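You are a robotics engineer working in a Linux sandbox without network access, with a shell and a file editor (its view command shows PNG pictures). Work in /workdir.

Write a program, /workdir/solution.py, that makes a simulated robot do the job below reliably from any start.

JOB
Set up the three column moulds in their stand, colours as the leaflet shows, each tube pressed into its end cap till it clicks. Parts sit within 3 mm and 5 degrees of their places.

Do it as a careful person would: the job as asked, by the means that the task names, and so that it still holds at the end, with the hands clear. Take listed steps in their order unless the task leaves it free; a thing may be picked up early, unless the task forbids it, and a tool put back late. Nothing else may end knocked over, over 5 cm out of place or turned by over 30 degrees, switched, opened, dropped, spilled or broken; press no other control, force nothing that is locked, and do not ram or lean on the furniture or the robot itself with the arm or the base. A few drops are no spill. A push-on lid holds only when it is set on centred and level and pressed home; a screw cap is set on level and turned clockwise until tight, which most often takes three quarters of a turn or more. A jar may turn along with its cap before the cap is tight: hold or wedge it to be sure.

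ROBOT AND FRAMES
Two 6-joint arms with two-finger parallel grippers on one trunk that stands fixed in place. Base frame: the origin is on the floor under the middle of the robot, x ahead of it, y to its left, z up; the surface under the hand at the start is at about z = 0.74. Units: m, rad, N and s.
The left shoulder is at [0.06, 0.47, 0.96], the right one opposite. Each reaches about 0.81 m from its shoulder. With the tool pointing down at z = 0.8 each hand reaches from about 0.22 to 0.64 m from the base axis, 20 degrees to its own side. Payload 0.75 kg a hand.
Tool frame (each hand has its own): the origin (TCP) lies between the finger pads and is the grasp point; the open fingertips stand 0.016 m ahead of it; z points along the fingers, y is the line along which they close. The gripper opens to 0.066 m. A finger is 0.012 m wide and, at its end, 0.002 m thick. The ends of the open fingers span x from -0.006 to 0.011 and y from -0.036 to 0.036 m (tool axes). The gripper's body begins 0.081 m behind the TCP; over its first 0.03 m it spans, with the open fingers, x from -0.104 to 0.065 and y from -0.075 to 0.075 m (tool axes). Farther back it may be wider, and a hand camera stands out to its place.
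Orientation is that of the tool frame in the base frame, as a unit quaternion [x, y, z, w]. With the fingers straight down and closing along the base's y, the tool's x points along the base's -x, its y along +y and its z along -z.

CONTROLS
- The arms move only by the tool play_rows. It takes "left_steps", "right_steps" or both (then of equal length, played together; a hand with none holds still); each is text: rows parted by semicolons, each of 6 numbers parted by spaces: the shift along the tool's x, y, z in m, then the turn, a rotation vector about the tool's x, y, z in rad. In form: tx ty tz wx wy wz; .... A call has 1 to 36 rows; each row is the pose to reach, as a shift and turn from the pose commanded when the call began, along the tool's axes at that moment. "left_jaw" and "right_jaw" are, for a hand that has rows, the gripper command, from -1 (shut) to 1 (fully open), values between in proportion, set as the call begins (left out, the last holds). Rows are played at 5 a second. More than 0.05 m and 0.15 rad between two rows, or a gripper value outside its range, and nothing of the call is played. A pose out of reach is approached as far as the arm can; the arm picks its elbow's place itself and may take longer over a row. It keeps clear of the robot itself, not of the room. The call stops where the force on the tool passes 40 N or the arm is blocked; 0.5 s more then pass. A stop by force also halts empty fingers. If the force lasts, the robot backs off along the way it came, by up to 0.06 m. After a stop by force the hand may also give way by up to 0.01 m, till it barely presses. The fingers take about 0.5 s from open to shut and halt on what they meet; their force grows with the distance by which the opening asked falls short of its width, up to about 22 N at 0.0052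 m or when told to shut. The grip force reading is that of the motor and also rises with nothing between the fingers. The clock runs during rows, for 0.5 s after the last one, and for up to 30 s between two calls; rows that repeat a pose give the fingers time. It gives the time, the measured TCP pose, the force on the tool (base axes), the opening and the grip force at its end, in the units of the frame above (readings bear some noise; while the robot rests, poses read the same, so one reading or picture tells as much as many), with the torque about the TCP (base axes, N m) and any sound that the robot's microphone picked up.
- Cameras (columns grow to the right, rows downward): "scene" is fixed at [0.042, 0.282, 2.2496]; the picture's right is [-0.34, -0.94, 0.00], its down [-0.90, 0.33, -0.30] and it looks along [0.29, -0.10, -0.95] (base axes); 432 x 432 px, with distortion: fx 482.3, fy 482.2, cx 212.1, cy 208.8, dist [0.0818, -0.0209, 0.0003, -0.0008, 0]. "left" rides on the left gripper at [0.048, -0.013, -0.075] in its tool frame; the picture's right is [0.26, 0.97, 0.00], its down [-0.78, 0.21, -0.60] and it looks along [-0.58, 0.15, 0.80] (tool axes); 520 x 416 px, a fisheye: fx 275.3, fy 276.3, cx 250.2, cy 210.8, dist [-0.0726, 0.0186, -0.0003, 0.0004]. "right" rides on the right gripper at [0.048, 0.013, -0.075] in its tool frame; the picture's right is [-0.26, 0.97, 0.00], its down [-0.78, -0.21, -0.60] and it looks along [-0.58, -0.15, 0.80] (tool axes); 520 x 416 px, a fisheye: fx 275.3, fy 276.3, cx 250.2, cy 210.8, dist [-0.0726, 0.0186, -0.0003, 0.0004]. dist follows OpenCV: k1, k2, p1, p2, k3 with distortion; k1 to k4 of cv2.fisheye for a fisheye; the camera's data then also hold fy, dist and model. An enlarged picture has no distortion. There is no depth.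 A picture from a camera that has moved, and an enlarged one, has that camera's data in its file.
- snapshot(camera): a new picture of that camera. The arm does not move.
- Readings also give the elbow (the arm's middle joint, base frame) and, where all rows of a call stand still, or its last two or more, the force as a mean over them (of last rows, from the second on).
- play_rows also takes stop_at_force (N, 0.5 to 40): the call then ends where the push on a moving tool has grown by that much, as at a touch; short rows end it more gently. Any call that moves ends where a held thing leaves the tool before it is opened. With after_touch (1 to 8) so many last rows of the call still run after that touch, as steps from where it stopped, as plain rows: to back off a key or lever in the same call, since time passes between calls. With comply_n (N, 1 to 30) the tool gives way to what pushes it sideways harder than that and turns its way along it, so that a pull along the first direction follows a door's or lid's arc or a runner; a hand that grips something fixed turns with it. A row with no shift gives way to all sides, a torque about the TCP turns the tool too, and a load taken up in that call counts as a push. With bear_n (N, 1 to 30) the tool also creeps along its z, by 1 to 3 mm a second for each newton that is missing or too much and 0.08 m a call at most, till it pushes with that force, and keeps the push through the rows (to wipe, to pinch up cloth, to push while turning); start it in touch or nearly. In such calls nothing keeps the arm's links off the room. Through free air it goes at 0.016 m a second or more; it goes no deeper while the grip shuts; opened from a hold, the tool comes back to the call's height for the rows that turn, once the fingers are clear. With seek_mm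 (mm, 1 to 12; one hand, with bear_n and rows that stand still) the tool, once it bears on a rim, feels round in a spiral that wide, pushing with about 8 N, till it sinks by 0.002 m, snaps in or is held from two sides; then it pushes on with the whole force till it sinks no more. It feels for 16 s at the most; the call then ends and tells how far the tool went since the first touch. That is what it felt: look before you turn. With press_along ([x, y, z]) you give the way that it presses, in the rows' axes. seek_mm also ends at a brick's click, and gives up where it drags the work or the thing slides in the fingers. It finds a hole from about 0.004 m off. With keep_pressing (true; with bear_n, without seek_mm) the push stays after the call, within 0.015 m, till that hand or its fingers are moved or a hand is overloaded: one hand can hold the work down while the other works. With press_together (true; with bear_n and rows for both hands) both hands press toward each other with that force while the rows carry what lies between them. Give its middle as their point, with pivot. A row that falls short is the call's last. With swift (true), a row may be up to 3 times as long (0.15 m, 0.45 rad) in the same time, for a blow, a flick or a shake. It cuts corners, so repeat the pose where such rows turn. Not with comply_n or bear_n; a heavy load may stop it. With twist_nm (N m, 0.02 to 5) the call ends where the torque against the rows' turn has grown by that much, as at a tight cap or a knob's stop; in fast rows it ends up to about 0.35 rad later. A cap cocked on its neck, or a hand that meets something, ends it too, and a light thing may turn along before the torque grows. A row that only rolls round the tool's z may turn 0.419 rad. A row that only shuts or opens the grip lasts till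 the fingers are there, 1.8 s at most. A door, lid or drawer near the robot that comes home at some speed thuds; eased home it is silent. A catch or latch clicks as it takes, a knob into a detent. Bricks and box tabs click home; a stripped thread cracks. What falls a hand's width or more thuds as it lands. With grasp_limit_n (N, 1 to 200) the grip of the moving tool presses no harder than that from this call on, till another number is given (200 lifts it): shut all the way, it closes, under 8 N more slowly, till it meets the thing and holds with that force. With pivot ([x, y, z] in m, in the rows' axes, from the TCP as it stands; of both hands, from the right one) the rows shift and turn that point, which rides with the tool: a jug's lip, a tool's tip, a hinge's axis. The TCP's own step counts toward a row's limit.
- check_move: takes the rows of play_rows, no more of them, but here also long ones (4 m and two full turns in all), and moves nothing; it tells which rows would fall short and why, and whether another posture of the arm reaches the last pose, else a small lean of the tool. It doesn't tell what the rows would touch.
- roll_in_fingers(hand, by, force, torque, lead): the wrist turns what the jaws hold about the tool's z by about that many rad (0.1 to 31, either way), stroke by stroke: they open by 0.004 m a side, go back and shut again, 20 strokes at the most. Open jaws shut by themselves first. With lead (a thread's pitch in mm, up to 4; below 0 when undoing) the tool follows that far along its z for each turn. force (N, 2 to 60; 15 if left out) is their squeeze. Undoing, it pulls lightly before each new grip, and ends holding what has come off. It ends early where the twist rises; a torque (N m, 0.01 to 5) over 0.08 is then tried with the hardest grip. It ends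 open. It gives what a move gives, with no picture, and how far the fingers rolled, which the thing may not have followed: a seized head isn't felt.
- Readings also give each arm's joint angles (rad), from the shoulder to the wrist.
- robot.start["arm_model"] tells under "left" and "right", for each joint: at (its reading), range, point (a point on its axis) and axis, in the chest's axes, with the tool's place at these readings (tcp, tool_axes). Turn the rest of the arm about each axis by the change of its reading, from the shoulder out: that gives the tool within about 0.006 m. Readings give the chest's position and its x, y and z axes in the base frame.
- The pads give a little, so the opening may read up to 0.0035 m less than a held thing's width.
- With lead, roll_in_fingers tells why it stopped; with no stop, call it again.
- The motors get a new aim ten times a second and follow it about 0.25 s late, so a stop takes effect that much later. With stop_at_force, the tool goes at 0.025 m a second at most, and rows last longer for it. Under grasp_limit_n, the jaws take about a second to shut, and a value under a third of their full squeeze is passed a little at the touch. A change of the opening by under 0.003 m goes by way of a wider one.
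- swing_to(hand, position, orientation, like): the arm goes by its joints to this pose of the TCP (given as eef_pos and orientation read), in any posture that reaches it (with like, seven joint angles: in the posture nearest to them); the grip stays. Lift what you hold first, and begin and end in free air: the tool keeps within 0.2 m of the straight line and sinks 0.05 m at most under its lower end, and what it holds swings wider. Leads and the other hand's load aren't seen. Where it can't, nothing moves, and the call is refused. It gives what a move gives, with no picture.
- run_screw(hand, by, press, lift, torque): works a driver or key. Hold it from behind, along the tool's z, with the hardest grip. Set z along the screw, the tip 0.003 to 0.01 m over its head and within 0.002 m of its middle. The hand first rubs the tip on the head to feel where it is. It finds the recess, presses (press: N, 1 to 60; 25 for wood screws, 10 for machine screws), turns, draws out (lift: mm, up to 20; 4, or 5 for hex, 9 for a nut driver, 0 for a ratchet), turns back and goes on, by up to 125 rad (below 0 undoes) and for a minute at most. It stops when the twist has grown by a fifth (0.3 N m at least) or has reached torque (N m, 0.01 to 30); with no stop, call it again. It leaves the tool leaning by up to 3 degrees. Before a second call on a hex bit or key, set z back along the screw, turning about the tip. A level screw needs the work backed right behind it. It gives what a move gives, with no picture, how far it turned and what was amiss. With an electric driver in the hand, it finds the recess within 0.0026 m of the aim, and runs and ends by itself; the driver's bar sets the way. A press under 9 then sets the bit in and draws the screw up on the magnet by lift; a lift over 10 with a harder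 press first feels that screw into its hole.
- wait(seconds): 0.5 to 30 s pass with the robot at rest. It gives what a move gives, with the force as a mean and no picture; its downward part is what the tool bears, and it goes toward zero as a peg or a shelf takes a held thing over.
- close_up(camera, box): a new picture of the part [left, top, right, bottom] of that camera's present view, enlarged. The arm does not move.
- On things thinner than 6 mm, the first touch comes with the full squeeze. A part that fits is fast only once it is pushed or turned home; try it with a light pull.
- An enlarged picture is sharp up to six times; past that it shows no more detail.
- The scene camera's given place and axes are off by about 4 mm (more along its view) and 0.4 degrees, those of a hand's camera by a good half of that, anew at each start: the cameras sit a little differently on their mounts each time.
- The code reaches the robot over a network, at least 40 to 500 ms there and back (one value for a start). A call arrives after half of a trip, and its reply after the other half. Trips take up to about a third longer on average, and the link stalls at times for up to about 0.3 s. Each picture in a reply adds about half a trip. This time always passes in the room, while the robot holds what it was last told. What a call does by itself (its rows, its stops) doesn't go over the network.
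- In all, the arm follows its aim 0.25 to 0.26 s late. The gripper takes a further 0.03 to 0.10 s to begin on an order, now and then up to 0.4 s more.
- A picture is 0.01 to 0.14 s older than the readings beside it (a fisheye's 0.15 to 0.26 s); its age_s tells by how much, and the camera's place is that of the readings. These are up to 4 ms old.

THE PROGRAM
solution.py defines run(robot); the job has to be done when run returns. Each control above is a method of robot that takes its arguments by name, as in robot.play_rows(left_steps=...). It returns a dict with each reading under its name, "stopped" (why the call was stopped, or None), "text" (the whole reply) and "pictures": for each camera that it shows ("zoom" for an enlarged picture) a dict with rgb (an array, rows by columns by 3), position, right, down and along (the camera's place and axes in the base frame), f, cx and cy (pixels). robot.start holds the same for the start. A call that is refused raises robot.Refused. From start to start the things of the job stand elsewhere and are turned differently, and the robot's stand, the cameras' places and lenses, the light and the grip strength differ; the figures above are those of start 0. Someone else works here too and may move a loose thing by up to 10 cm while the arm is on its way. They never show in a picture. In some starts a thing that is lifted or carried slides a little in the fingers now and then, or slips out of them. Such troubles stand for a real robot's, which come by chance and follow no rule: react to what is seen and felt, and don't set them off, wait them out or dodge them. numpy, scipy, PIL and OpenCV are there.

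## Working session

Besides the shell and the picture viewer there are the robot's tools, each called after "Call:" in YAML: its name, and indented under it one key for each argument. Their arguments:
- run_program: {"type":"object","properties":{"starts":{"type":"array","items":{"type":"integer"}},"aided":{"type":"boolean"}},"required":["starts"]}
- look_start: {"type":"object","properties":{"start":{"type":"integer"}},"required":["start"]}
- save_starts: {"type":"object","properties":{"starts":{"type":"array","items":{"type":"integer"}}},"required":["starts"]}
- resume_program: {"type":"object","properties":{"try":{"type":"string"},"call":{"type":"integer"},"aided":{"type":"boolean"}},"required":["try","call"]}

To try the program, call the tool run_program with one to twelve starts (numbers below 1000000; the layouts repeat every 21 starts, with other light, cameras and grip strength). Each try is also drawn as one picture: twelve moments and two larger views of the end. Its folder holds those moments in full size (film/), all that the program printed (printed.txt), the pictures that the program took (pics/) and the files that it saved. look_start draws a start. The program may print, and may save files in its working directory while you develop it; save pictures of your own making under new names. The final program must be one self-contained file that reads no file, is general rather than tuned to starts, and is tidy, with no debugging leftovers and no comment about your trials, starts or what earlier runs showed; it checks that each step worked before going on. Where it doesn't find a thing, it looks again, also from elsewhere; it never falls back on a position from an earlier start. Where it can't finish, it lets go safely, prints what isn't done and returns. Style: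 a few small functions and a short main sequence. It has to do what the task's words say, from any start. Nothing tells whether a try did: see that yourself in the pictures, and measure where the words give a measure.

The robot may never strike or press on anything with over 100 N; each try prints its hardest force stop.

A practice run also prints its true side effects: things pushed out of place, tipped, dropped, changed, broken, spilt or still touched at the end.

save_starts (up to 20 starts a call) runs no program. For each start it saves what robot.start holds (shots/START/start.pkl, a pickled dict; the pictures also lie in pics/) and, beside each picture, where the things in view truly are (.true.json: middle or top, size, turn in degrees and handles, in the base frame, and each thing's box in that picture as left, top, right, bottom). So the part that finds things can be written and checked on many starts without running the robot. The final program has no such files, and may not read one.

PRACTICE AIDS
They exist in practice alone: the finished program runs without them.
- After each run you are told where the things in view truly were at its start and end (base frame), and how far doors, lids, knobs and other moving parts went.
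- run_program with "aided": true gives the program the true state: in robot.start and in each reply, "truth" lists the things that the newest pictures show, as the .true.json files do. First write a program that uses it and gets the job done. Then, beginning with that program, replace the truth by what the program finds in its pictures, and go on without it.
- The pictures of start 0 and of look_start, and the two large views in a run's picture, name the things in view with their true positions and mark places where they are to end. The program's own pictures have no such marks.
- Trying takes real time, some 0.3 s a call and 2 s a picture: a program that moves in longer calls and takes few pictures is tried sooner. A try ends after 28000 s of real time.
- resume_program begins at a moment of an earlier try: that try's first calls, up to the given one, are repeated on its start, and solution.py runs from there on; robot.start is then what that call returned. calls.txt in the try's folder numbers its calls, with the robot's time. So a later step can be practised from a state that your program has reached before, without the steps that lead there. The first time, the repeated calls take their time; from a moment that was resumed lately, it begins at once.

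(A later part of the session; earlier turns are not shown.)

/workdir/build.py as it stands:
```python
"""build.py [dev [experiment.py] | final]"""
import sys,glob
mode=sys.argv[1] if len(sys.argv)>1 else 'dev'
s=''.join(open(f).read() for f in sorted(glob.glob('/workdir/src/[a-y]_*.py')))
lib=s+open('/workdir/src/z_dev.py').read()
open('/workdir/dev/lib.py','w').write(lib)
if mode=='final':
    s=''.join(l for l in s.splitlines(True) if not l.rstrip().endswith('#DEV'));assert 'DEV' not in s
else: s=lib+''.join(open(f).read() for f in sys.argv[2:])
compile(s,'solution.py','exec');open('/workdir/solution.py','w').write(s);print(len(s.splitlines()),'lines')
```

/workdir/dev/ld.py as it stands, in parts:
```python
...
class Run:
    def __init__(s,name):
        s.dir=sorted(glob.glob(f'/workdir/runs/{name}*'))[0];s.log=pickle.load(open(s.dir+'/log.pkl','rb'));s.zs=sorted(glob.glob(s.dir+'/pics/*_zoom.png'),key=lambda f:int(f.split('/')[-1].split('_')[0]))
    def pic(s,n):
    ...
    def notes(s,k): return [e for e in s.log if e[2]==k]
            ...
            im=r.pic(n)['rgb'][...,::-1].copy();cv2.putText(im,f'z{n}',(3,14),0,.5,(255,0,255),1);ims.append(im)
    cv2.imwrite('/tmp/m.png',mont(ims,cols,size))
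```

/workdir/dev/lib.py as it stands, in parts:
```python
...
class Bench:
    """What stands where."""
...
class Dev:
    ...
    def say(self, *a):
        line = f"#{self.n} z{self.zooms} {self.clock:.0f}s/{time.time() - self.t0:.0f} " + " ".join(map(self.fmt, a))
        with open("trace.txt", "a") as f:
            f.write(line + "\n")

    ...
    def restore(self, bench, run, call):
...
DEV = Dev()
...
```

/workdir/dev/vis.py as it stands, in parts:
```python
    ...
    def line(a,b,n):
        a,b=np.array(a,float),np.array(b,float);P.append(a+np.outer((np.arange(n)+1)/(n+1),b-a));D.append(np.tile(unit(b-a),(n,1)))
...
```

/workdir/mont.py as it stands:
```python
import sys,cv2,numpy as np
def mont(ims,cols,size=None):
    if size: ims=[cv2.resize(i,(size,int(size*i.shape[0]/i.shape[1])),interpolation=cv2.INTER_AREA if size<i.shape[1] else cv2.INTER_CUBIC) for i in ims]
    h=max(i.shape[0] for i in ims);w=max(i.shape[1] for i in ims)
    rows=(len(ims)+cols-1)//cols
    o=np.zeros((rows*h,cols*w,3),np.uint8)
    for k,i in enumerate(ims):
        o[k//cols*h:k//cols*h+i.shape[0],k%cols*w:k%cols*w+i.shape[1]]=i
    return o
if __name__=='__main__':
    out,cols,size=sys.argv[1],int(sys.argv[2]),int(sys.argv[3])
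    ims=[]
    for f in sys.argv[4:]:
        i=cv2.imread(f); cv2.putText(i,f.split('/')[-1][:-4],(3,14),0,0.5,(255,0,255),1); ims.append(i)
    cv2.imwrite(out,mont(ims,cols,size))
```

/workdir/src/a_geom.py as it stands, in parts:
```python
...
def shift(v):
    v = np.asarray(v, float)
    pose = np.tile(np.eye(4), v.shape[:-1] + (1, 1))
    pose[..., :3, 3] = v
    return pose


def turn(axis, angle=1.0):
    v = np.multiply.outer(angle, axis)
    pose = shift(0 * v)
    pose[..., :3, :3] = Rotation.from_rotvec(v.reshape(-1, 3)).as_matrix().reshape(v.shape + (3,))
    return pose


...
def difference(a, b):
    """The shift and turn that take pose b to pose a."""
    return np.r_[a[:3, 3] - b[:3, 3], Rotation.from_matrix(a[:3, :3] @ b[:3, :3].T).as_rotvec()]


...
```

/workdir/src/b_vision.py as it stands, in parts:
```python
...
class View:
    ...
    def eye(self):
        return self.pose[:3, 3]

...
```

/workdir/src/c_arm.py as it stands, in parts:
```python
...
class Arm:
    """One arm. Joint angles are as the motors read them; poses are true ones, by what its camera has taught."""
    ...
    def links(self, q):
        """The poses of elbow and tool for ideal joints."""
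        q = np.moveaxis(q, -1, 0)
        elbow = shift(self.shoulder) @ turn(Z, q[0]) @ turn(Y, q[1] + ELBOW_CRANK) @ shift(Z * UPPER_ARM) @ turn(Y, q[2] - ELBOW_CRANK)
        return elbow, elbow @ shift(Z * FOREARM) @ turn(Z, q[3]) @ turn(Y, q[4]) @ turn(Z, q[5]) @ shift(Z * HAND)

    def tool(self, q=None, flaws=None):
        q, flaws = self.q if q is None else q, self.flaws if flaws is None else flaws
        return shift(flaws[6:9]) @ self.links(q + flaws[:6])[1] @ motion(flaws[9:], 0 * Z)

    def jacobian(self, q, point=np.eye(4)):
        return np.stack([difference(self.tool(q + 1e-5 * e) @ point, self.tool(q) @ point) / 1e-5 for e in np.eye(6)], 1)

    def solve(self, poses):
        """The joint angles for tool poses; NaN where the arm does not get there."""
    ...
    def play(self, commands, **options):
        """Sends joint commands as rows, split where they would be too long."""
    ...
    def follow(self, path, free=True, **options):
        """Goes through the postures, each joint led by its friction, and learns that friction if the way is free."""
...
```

```bash
cd /workdir/dev && cat > l7.py <<'EOF'
from ld import *
r=Run(sys.argv[1]);st=pickle.load(open(r.dir+'/start.pkl','rb'))
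class F: start=st
A={n:Arm(F,n) for n in('left','right')}
for e in r.notes('call'):
    if int(sys.argv[2])<=e[0]<=int(sys.argv[3]) and e[3]=='play_rows':
        o=str(e[0])
        for n in A:
            a=A[n];rep=e[5];q=np.delete(rep[n+'_joint angles'],2)*(-a.side,1,1,-a.side,1,-a.side)
            T=shift(rep[n+'_eef_pos'])@turn(Rotation.from_quat(rep[n+'_orientation']).as_rotvec())
            o+=f' | {(q*1000).astype(int)} {difference(T,a.links(q)[1])*1000}'
        print(o)
EOF
python3 l7.py 013_start6 65 98
```

```text
65 | [-761 1038  888 -456  464  639] [ 0.   0.8 -0.9  1.8  0.9  1.5] | [ 246  651 1459 1223  977  862] [-0.3  0.   0.5  2.   1.8 -0.1]
67 | [-773 1084  888 -478  412  642] [ 0.2  0.4  0.4 -1.5 -0.4 -0.2] | [ 246  651 1459 1223  977  862] [-0.3  0.   0.6  2.   1.8 -0.1]
68 | [-766 1084  888 -480  410  639] [-0.3  0.1  0.2 -1.4  0.4  0.2] | [ 246  651 1459 1223  977  862] [-0.3  0.   0.6  2.   1.8 -0.1]
69 | [-768 1082  892 -476  412  641] [ 0.5  0.4  0.6 -3.6  0.4  2.2] | [ 246  651 1459 1223  977  862] [-0.3  0.   0.6 -1.3  1.   0.6]
70 | [-766 1082  885 -471  414  634] [ 0.4  0.2  0.4 -1.3 -0.9  1.3] | [ 246  651 1459 1223  977  862] [-0.3  0.   0.7 -1.3  1.   0.6]
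71 | [-766 1082  892 -475  405  632] [-0.1 -0.2  1.  -1.7 -0.1 -0.4] | [ 246  651 1459 1223  977  862] [-0.3  0.   0.7 -0.2 -1.  -1.8]
72 | [-766 1080  892 -476  414  639] [-0.1 -0.2  0.1 -1.5  0.7 -0.7] | [ 246  651 1459 1223  977  862] [-0.3  0.   0.8 -0.2 -1.  -1.8]
74 | [-764 1080  887 -463  419  632] [-0.3  0.3 -0.6  0.3 -1.6 -0.4] | [ 246  649 1459 1223  977  862] [-0.4 -0.  -0.3 -0.7  1.  -1.8]
75 | [-768 1080  885 -471  408  635] [-0.4  0.3 -0.4 -0.8  1.7 -1.9] | [ 246  649 1459 1223  977  862] [-0.4 -0.  -0.3 -0.7  1.  -1.8]
76 | [-764 1084  878 -473  424  637] [-0.3 -0.4  0.5 -0.   0.6 -0.3] | [ 246  649 1459 1223  977  862] [-0.4 -0.  -0.2 -0.7  1.  -1.8]
77 | [-766 1084  890 -473  410  646] [ 0.2 -0.   1.1 -3.  -1.1  1.8] | [ 246  649 1459 1223  977  862] [-0.4 -0.  -0.2 -0.7  1.  -1.8]
78 | [-764 1082  887 -476  421  639] [-0.6 -0.7  0.1 -0.9 -0.6 -0.8] | [ 246  649 1459 1223  977  862] [-0.4 -0.  -0.1 -0.7  1.  -1.8]
79 | [-766 1082  881 -450  422  621] [-0.3  0.3  0.5 -1.2 -0.4  1. ] | [ 246  649 1459 1223  977  862] [-0.4 -0.  -0.1 -0.7  1.  -1.8]
81 | [-770 1080  890 -478  405  641] [-0.2  0.2 -0.3 -0.8  0.7  2.7] | [ 246  649 1459 1223  977  862] [-0.4 -0.  -0.1 -0.7  1.  -1.8]
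82 | [-766 1080  890 -478  407  644] [-0.1  0.3 -0.2 -1.4  0.1  2.3] | [ 246  649 1459 1223  977  862] [-0.3  0.2 -0.2 -0.7  1.  -1.8]
83 | [-766 1080  888 -475  421  639] [-0.1  0.1 -0.5 -1.2  0.1  0.7] | [ 246  649 1459 1223  977  862] [-0.3  0.3 -0.2 -0.7  1.  -1.8]
84 | [-766 1080  888 -469  408  642] [-0.3  0.1 -0.2 -0.8  1.6  0.6] | [ 246  649 1459 1223  977  862] [-0.3  0.3 -0.2  0.   1.   1.5]
85 | [-766 1080  887 -469  414  630] [-0.  -0.3  0.7 -3.  -0.1  1.1] | [ 246  649 1459 1223  977  862] [-0.3  0.3 -0.1 -0.7  1.  -1.8]
87 | [-770 1100  874 -454  400  616] [-0.2  0.4 -0.  -0.  -0.9  1.5] | [ 246  649 1459 1223  977  862] [-0.3  0.3 -0.1 -0.7  1.  -1.8]
89 | [-768 1087  876 -445  415  606] [ 0.2  0.5  0.2 -2.1  2.5  0.5] | [ 246  649 1459 1223  977  860] [-0.3  0.3 -0.  -0.4  2.6 -2.9]
90 | [-770 1082  885 -459  403  623] [-0.1 -0.   0.1 -1.1 -0.2  1.5] | [ 246  649 1459 1223  977  860] [-0.3  0.3 -0.  -0.4  2.6 -2.9]
91 | [-766 1077  895 -475  403  634] [-0.6 -0.1  0.2 -0.6  1.4 -2. ] | [ 246  649 1459 1223  977  860] [-0.3  0.3 -0.  -0.4  2.6 -2.9]
92 | [-766 1077  894 -461  414  623] [-0.4 -0.4  0.7 -1.1 -2.2 -0.8] | [ 246  649 1459 1223  977  860] [-0.3  0.3 -0.  -0.4  2.6 -2.9]
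93 | [-768 1079  885 -456  412  621] [ 0.8  0.5  1.3 -3.1 -3.   0.9] | [ 246  649 1459 1223  977  860] [-0.2  0.3  0.1 -0.4  2.6 -2.9]
94 | [-770 1080  888 -456  403  618] [ 0.3  0.8 -0.8  1.6  2.   2.6] | [ 246  649 1459 1223  977  860] [-0.2  0.3  0.1 -0.4  2.6 -2.9]
96 | [-771 1098  888 -466  387  625] [-0.2 -0.1  0.  -1.7  1.6  1.2] | [ 246  649 1459 1223  977  860] [-0.2  0.3  0.1 -0.4  2.6 -2.9]
98 | [-770 1103  878 -473  391  632] [-0.5 -0.  -0.3  0.4  1.8  0.7] | [ 246  649 1459 1223  977  860] [-0.2  0.3  0.1 -0.4  2.6 -2.9]
```

```bash
cd /workdir && cat > dev/x5.py <<'EOF'
def resumed(robot,run,call):
    now=dict(robot.start)
    robot.start=pickle.load(open(f'/workdir/runs/{run}/start.pkl','rb'))
    bench=Bench(robot)
    DEV.restore(bench,run,call)
    return bench
def experiment(robot):
    bench=resumed(robot,'013_start6',101)
    arm=bench.arms[0]
    arm.follow([arm.q-np.array([0,.06,0,0,0,0])])
    F=lambda v:' '.join('%4.0f'%x for x in v*1000)
    def go(tag,cmds):
        q=arm.q;p=arm.tool();arm.play(cmds);DEV.say(tag,'dq',F(arm.q-q),'| cmd-q',F(arm.command-arm.q),difference(arm.tool(),p))
    c=arm.command.copy();E=np.eye(6)
    for k in range(4): go('hold',[c]*4)
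    for s in (1,-1,1,-1): go(f'sh pulse {s}',[c+s*.012*E[1]]*3+[c])
    for s in (1,-1,1,-1): go(f'sh ramp {s}',[c+s*.012*E[1]*w for w in (.25,.5,.75,1,1,.75,.5,.25,0)])
    for j in (0,2,3,4,5):
        for v in (4,8,12,16,20,16,12,8,4,0,-4,-8,-12,-16,-8,0):
            go(f'j{j} {v:3d}',[c+v*.001*E[j]]*2)
EOF
python3 build.py dev dev/x5.py
```

```text
1147 lines
```

Call:
resume_program:
  try: "013_start6"
  call: 101

```text
start 6: the program ran to its end; ended at 337 s after 93 calls; force stops 0; side effects: none; picture: runs/014_start6/film.png
truly, at the start (base frame, m): yoke middle [0.397, 0.02, 0.765], turned -90.0 degrees; end cap middle [0.397, 0.235, 0.761], turned -90.0 degrees; pull-through rod middle [0.491, -0.393, 0.824], turned 149.0 degrees; rod guide middle [0.622, -0.307, 0.759], turned 114.0 degrees; end cap middle [0.397, 0.321, 0.761], turned -90.0 degrees; pull-through rod middle [0.615, -0.459, 0.815], turned 66.0 degrees; rod guide middle [0.321, -0.366, 0.756], turned 8.0 degrees; end cap middle [0.397, 0.407, 0.761], turned -90.0 degrees; pull-through rod middle [0.345, -0.215, 0.824], turned -93.0 degrees; rod guide middle [0.424, -0.296, 0.759], turned 104.0 degrees; mould tube middle [0.542, 0.235, 0.804], turned 90.0 degrees; mould tube middle [0.542, 0.321, 0.804], turned 90.0 degrees; mould tube middle [0.635, 0.527, 0.795], turned -167.0 degrees; column mould board middle [0.482, 0.02, 0.749], turned -90.0 degrees; column stand middle [0.552, 0.02, 0.793], turned -90.0 degrees
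truly, at the end (base frame, m): yoke middle [0.397, 0.02, 0.765], turned -90.0 degrees; end cap middle [0.552, -0.053, 0.771], turned -159.0 degrees; pull-through rod middle [0.491, -0.393, 0.824], turned 149.0 degrees; rod guide middle [0.622, -0.307, 0.759], turned 114.0 degrees; end cap middle [0.397, 0.321, 0.761], turned -90.0 degrees; pull-through rod middle [0.615, -0.459, 0.815], turned 66.0 degrees; rod guide middle [0.321, -0.366, 0.756], turned 8.0 degrees; end cap middle [0.397, 0.407, 0.761], turned -90.0 degrees; pull-through rod middle [0.345, -0.215, 0.824], turned -93.0 degrees; rod guide middle [0.424, -0.296, 0.759], turned 104.0 degrees; mould tube middle [0.542, 0.235, 0.804], turned 90.0 degrees; mould tube middle [0.542, 0.321, 0.804], turned 90.0 degrees; mould tube middle [0.635, 0.527, 0.795], turned -167.0 degrees; column stand middle [0.552, 0.02, 0.793], turned -90.0 degrees; column mould board middle [0.482, 0.02, 0.749], turned -90.0 degrees; leaflet middle [0.793, 0.003, 0.873], turned -93.0 degrees
```

```bash
cd /workdir && cut -d' ' -f4- runs/014_start6/trace.txt | cut -d'<' -f1
```

```text
hold dq    0   -0   -1   -0    2    0 | cmd-q    1  -11   -0    5    2   -4 
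hold dq   -0   -1    1   -1   -0    0 | cmd-q    1  -11   -2    6    2   -4 
hold dq   -0    0    0    0    0   -0 | cmd-q    1  -11   -2    6    2   -4 
hold dq    0   -0    0    0    0   -0 | cmd-q    1  -11   -2    6    2   -4 
sh pulse 1 dq    0   -1    1    7    1   -2 | cmd-q    1  -10   -3   -1    1   -2 
sh pulse -1 dq   -0   -0   -5   -4    9    4 | cmd-q    1  -10    2    3   -7   -6 
sh pulse 1 dq    0   -0   -1   -2    2   -2 | cmd-q    1  -10    3    5   -9   -4 
sh pulse -1 dq    0   -0    0    0   -6   -4 | cmd-q    1  -10    3    5   -3    0 
sh ramp 1 dq    0    0   -2    4    6    4 | cmd-q    1  -10    5    1   -9   -4 
sh ramp -1 dq    0   -1   -0  -12   -6   10 | cmd-q    0   -9    5   13   -3  -14 
sh ramp 1 dq    0    1   -2   10    7   -8 | cmd-q   -0  -10    6    3  -10   -6 
sh ramp -1 dq   -0   -0    2    2   -7   -7 | cmd-q    0  -10    5    1   -3    1 
j0   4 dq    2   -0    0   -7    0    8 | cmd-q    2  -10    4    8   -3   -7 
j0   8 dq    5    0   -0   -9   -0   11 | cmd-q    1  -10    5   17   -3  -18 
j0  12 dq    3   -1    1   12    2  -14 | cmd-q    2  -10    4    5   -5   -4 
j0  16 dq    5    0   -0   -3   -0    3 | cmd-q    1  -10    5    8   -5   -7 
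j0  20 dq    3   -1    1    7   -1   -1 | cmd-q    1   -9    4    1   -4   -6 
j0  16 dq   -0    0   -0   -0   -0   -2 | cmd-q   -3  -10    4    1   -4   -4 
j0  12 dq   -5   -0   -0    2   -0   -4 | cmd-q   -2   -9    4   -1   -4    0 
j0   8 dq   -5   -0    0    3   -1   -3 | cmd-q   -1   -9    4   -4   -3    3 
j0   4 dq   -3   -0    1   -0   -1   -2 | cmd-q   -2   -9    3   -4   -2    5 
j0   0 dq   -3    1   -1  -12   -1   12 | cmd-q   -3  -10    3    8   -2   -7 
j0  -4 dq   -4   -0    0    3    0   -5 | cmd-q   -2   -9    3    5   -2   -2 
j0  -8 dq   -6   -0    0    9   -2  -10 | cmd-q   -1   -9    3   -4   -0    8 
j0 -12 dq    0    0    0  -16   -0   15 | cmd-q   -5   -9    3   12   -0   -7 
j0 -16 dq   -7    0   -0    9   -0   -8 | cmd-q   -2   -9    3    3   -0    1 
j0  -8 dq    5    0   -0  -14   -0   17 | cmd-q    1   -9    3   17    0  -16 
j0   0 dq    7   -0   -0   19    8  -17 | cmd-q    2   -9    4   -2   -8    1 
j2   4 dq    1    1   -1   -7   -5    5 | cmd-q    2  -10    9    5   -3   -4 
j2   8 dq   -0   -0    4   -3   -5    3 | cmd-q    2  -10    8    8    2   -7 
j2  12 dq    1   -1    1   -2    8   -0 | cmd-q    1   -9   11   10   -6   -7 
j2  16 dq    0    1    5    5   -0   -5 | cmd-q    1  -10   10    5   -5   -2 
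j2  20 dq    0   -1    9    2   -3   -0 | cmd-q    1   -9    5    3   -3   -2 
j2  16 dq    0    0   -2   -0    7    0 | cmd-q    0   -9    3    3   -9   -2 
j2  12 dq   -0    1   -7   -9    1    9 | cmd-q    0  -10    6   12  -10  -11 
j2   8 dq    0   -0   -0   -0   -0    0 | cmd-q    0  -10    3   12  -10  -11 
j2   4 dq    0   -0   -1    2   -5   -2 | cmd-q    0  -10   -1   10   -6   -9 
j2   0 dq   -0   -0  -13   11    4  -14 | cmd-q    1   -9    8   -1  -10    5 
j2  -4 dq    0    0   -6    5    6   -3 | cmd-q    0  -10   10   -6  -16    8 
j2  -8 dq    0    0   -0  -12   -6   14 | cmd-q    0  -10    6    6  -10   -6 
j2 -12 dq    0    0   -1    0    0   -0 | cmd-q    0  -10    3    6  -11   -6 
j2 -16 dq    0   -0   -7    3   -1   -6 | cmd-q   -0  -10    6    3   -9    0 
j2  -8 dq    0    1   -0    9    1   -3 | cmd-q   -0  -10   14   -6  -10    3 
j2   0 dq   -0   -0    7   -5   -3    5 | cmd-q   -0  -10   15   -1   -7   -2 
j3   4 dq    0    0    0   10    0   -7 | cmd-q   -0  -10   15   -7   -8    5 
j3   8 dq   -0   -0    3   -2   -1    0 | cmd-q   -0  -10   12   -1   -7    5 
j3  12 dq    0    0    0   -0    0   -0 | cmd-q   -0  -10   12    3   -7    5 
j3  16 dq    0   -0    1    6    4    5 | cmd-q   -0  -10   11    1  -11    0 
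j3  20 dq    0    0   -0    0   -0    0 | cmd-q   -0  -10   11    5  -11    0 
j3  16 dq    0    0    0    0   -1   -0 | cmd-q   -0  -10   11    1  -10    0 
j3  12 dq   -0   -0    1   -0   -1    0 | cmd-q   -0   -9   10   -3   -9    0 
j3   8 dq    0    0    1   -7   -2   -1 | cmd-q   -0  -10    9   -0   -8    1 
j3   4 dq   -0   -0    1   -2   -2    5 | cmd-q   -0  -10    8   -2   -6   -4 
j3   0 dq   -0    0    2   -7   -2   -2 | cmd-q   -0  -10    6    1   -4   -2 
j3  -4 dq    0   -0    2   -4   -1    4 | cmd-q   -0  -10    4    1   -2   -6 
j3  -8 dq   -0    0   -1   13    0  -21 | cmd-q   -0  -10    5  -16   -3   15 
j3 -12 dq   -0    0    0  -21    0   12 | cmd-q    0  -10    5    1   -3    3 
j3 -16 dq    0    0    0   -2    0   -0 | cmd-q   -0  -10    4   -1   -3    3 
j3  -8 dq   -0   -0    1    9   -1    0 | cmd-q    0   -9    3   -2   -3    3 
j3   0 dq    0    0   -1    5    0   -0 | cmd-q    0  -10    5    1   -3    3 
j4   4 dq   -0   -1    1   -0   -1    0 | cmd-q    0   -9    3    1    2    3 
j4   8 dq   -0   -0    1   16    5  -12 | cmd-q    0   -9    3  -15    1   15 
j4  12 dq   -0    1   -2   -9   12   10 | cmd-q    0  -10    5   -6   -7    5 
j4  16 dq    0    0   -0   -4   -0    2 | cmd-q    0  -10    6   -2   -2    3 
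j4  20 dq    0    0   -3    2   10   -2 | cmd-q    0  -10    8   -4   -8    5 
j4  16 dq   -0   -0   -3    2    3   -1 | cmd-q    1   -9   11   -6  -16    6 
j4  12 dq    0    1   -0   -2  -15    0 | cmd-q    0  -10   11   -4   -4    6 
j4   8 dq   -0   -0    1   -0   -1    0 | cmd-q    0  -10   10   -4   -8    6 
j4   4 dq    0   -0    0    0    0   -0 | cmd-q    0  -10   10   -4  -12    6 
j4   0 dq    0    1   -1   -9    0    8 | cmd-q    0  -10   11    5  -16   -2 
j4  -4 dq   -0   -0    1   -0   -9    4 | cmd-q    0  -10   10    5  -11   -6 
j4  -8 dq    0    0   -0    6   -0   -7 | cmd-q    0  -10   10   -1  -15    1 
j4 -12 dq   -0    0    9   -9  -21    7 | cmd-q    0  -10    1    8    2   -6 
j4 -16 dq   -0   -0    0    2    0   -0 | cmd-q    0  -10    1    6   -2   -6 
j4  -8 dq    0    0   -1   14    8   -9 | cmd-q    0  -10    2   -8   -3    3 
j4   0 dq   -0   -0    0    1    6   -5 | cmd-q    0  -10    2   -9   -0    8 
j5   4 dq    0   -0   -1   -0    1    0 | cmd-q    0  -10    3   -9   -2   12 
j5   8 dq   -0   -0   -2    0    3   10 | cmd-q    0  -10    4   -9   -5    6 
j5  12 dq    0    1   -4   -1    2    0 | cmd-q    0  -10    9   -8   -7   10 
j5  16 dq   -0   -0   -1   -0   -0    0 | cmd-q    0  -10    9   -8   -7   14 
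j5  20 dq    0    0   -1   -4    0   14 | cmd-q    0  -10   10   -4   -7    4 
j5  16 dq   -0   -0   -0   -0   -0    0 | cmd-q    0  -10   10   -4   -7    0 
j5  12 dq   -0   -0   -0    4    3  -12 | cmd-q    0  -10   10   -8  -10    8 
j5   8 dq   -0    0   -0   -0   -0    2 | cmd-q    0  -10   10   -8  -10    2 
j5   4 dq   -0   -0    0   -9   -5   -2 | cmd-q    0  -10   10    1   -5    0 
j5   0 dq   -0    0    1   -4   -2   -0 | cmd-q    0  -10    9    5   -3   -4 
j5  -4 dq    1    0    0    9    0  -14 | cmd-q   -0  -11    8   -4   -3    6 
j5  -8 dq   -0    0    0    0    0   -0 | cmd-q   -0  -11    8   -4   -3    2 
j5 -12 dq   -0    0    0    0   -0    0 | cmd-q   -0  -11    8   -4   -3   -2 
j5 -16 dq   -0   -0    0   -2    0   -5 | cmd-q   -0  -11    8   -2   -3   -1 
j5  -8 dq   -0   -1    1   -0    4    3 | cmd-q    0  -10    7   -2   -7    4 
j5   0 dq    0    0   -0    0   -0    4 | cmd-q    0  -10    7   -2   -7    8 
END {'play_rows': 46}
```

```bash
cd /workdir/dev && cat > l8.py <<'EOF'
from ld import *
import os
rows=[]
for d in sorted(glob.glob('/workdir/runs/0*')):
    if int(os.path.basename(d)[:3])<int(sys.argv[1]) or not os.path.exists(d+'/log.pkl'): continue
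    for e in pickle.load(open(d+'/log.pkl','rb')):
        if e[2]=='follow' and (len(e)<11 or e[10]):
            _,_,_,name,q,dq,miss,bias,fr=e[:9]
            rows.append((os.path.basename(d)+name[0],q,dq,bias+np.sign(dq)*fr+miss,miss))
im=np.full((900,1500,3),255,np.uint8)
tags=sorted({r[0] for r in rows});rng=np.random.default_rng(1);col={t:tuple(map(int,rng.integers(0,220,3))) for t in tags}
for j in range(6):
    ox,oy=(j%3)*500,(j//3)*450+225
    for v in range(-50,51,10): cv2.line(im,(ox+20,oy-4*v),(ox+480,oy-4*v),(200,200,200) if v else (0,0,0))
    cv2.putText(im,f'j{j}',(ox+20,oy-200),0,.6,(0,0,0))
    for t,q,dq,th,miss in rows:
        if abs(dq[j]-miss[j])<.004 or abs(dq[j])<.003: continue
        a=q[1]+q[2];hand=np.sin(a)*np.cos(q[4])+np.cos(a)*np.sin(q[4])*np.cos(q[3])
        g=[.3*np.sin(q[1]+.197)+.3*np.sin(a),.55*np.sin(q[1]+.197)+.35*np.sin(a)+.1*hand,.78*np.sin(a)+.22*hand,.5+.5*np.sin(a)*np.sin(q[4])*np.sin(q[3]),.5+.5*(np.sin(a)*np.cos(q[4])*np.cos(q[3])+np.cos(a)*np.sin(q[4])),.5+q[5]/6.3][j]
        p=(int(ox+20+460*g),int(oy-4000*th[j]))
        cv2.drawMarker(im,p,col[t],cv2.MARKER_CROSS,7 if abs(dq).max()>.3 else 11,1) if dq[j]>0 else cv2.circle(im,p,2 if abs(dq).max()>.3 else 4,col[t],-1)
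cv2.imwrite('/tmp/m.png',im);print(len(rows),len(tags))
EOF
python3 l8.py 11
```

```text
296 39
```

View /tmp/m.png

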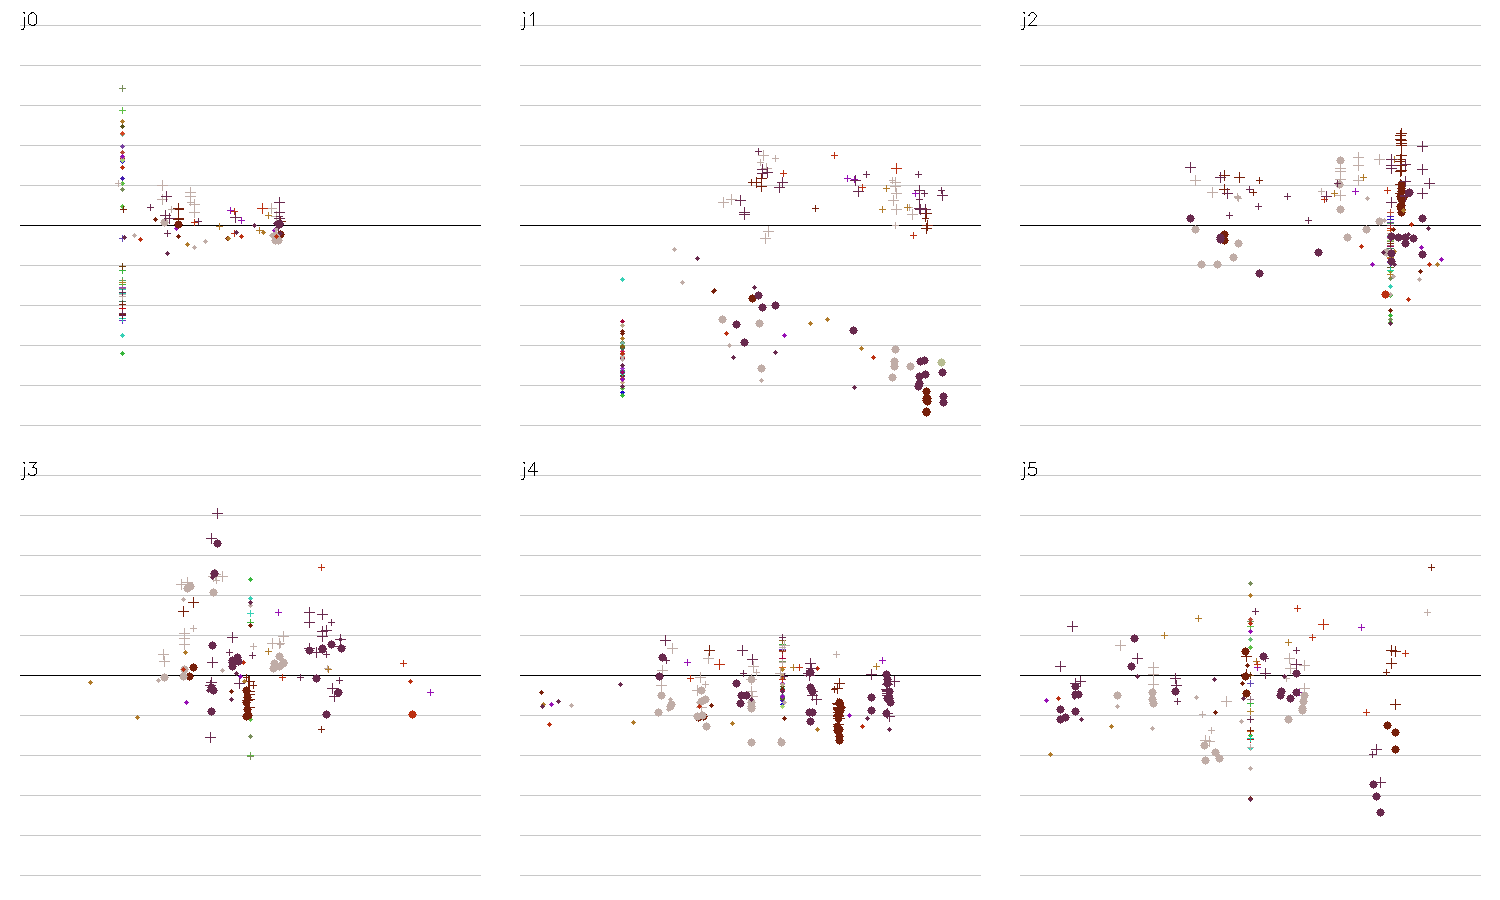

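```bash
cd /workdir/dev && cat > l9.py <<'EOF'
from ld import *
import os
seqs=[]
for d in sorted(glob.glob('/workdir/runs/0*')):
    if int(os.path.basename(d)[:3]) not in (11,13) : continue
    st=pickle.load(open(d+'/start.pkl','rb'))
    class F: start=st
    for n in('left','right'):
        a=Arm(F,n);rows=[]
        for e in pickle.load(open(d+'/log.pkl','rb')):
            if e[2]=='follow' and e[3]==n and (len(e)<11 or e[10]):
                _,_,_,name,q,dq,miss,bias,fr=e[:9]
                s=np.sign(dq)*(abs(dq)>.0004);rows.append((q,dq,s,bias+s*fr+miss,miss))
        seqs.append((d[-11:]+n[0],a,rows))
def spatial(a,q):
    J=a.jacobian(q);p=a.tool(q)[:3,3]-a.shoulder
    return np.vstack([J[:3]+np.cross(p,J[3:].T).T,J[3:]])
def grav(q):
    a=q[1]+q[2];hand=np.sin(a)*np.cos(q[4])+np.cos(a)*np.sin(q[4])*np.cos(q[3])
    return np.array([0,.55*np.sin(q[1]+.197)+.35*np.sin(a)+.1*hand,.78*np.sin(a)+.22*hand,-np.sin(a)*np.sin(q[4])*np.sin(q[3]),np.sin(a)*np.cos(q[4])*np.cos(q[3])+np.cos(a)*np.sin(q[4]),0])
for mode in('grav','jac'):
  A=[];y=[];W=[];long=[];J_=[]
  for tag,a,rows in seqs:
    S0=spatial(a,a.q)
    for q,dq,s,th,miss in rows:
        g=grav(q) if mode=='grav' else -a.jacobian(q,shift(-Z*.12))[2]
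        P=np.c_[-np.linalg.solve(spatial(a,q),S0),np.eye(6),np.diag(s),np.diag(g),np.diag(abs(g)*s)]
        ok=(abs(dq-miss)>.003)&(abs(dq)>.002)&(abs(miss)<.0299)
        A+=list(P[ok]);y+=list(th[ok]);J_+=list(np.arange(6)[ok]);long+=[abs(dq).max()>.3]*ok.sum()
  A,y,J_,long=map(np.array,(A,y,J_,long));w=1/np.array([2,4,5,8,5,8])[J_]*1000
  x=np.linalg.solve((A.T*w**2)@A+np.eye(30)/.06**2,(A.T*w**2)@y)
  print(mode);print(x.reshape(5,6)*1000);r=y-A@x
  print('res long',np.array([r[(J_==j)&long].std()*1000 for j in range(6)]),'short',np.array([r[(J_==j)&~long].std()*1000 for j in range(6)]))
EOF
python3 l9.py
```

```text
grav
[[  0.1 -17.1  -5.6  -0.7  -0.5  -0.5]
 [ -0.   -3.7   3.4  -1.2  -1.1  -0.2]
 [  2.4   7.9   6.4   2.3   4.4   5.4]
 [  0.  -31.4 -12.5  -9.3  -1.1   0. ]
 [  0.   17.2   0.4   3.2  -3.3   0. ]]
res long [3.  4.3 4.2 4.3 3.3 5.5] short [1.7 3.  4.3 4.2 3.9 5.1]
jac
[[  0.2 -16.8  -5.   -0.8  -1.   -0.4]
 [ -0.1   0.2   3.2  -1.2  -1.5  -0.2]
 [  2.3   4.8   6.4   2.6   4.3   5.3]
 [  0.  -52.1 -31.1 -94.3 -15.6   0. ]
 [ -0.   30.7   1.   29.3 -40.5  -0. ]]
res long [3.  4.7 4.2 4.3 3.2 5.4] short [1.7 3.1 4.3 4.3 3.9 5.1]
```

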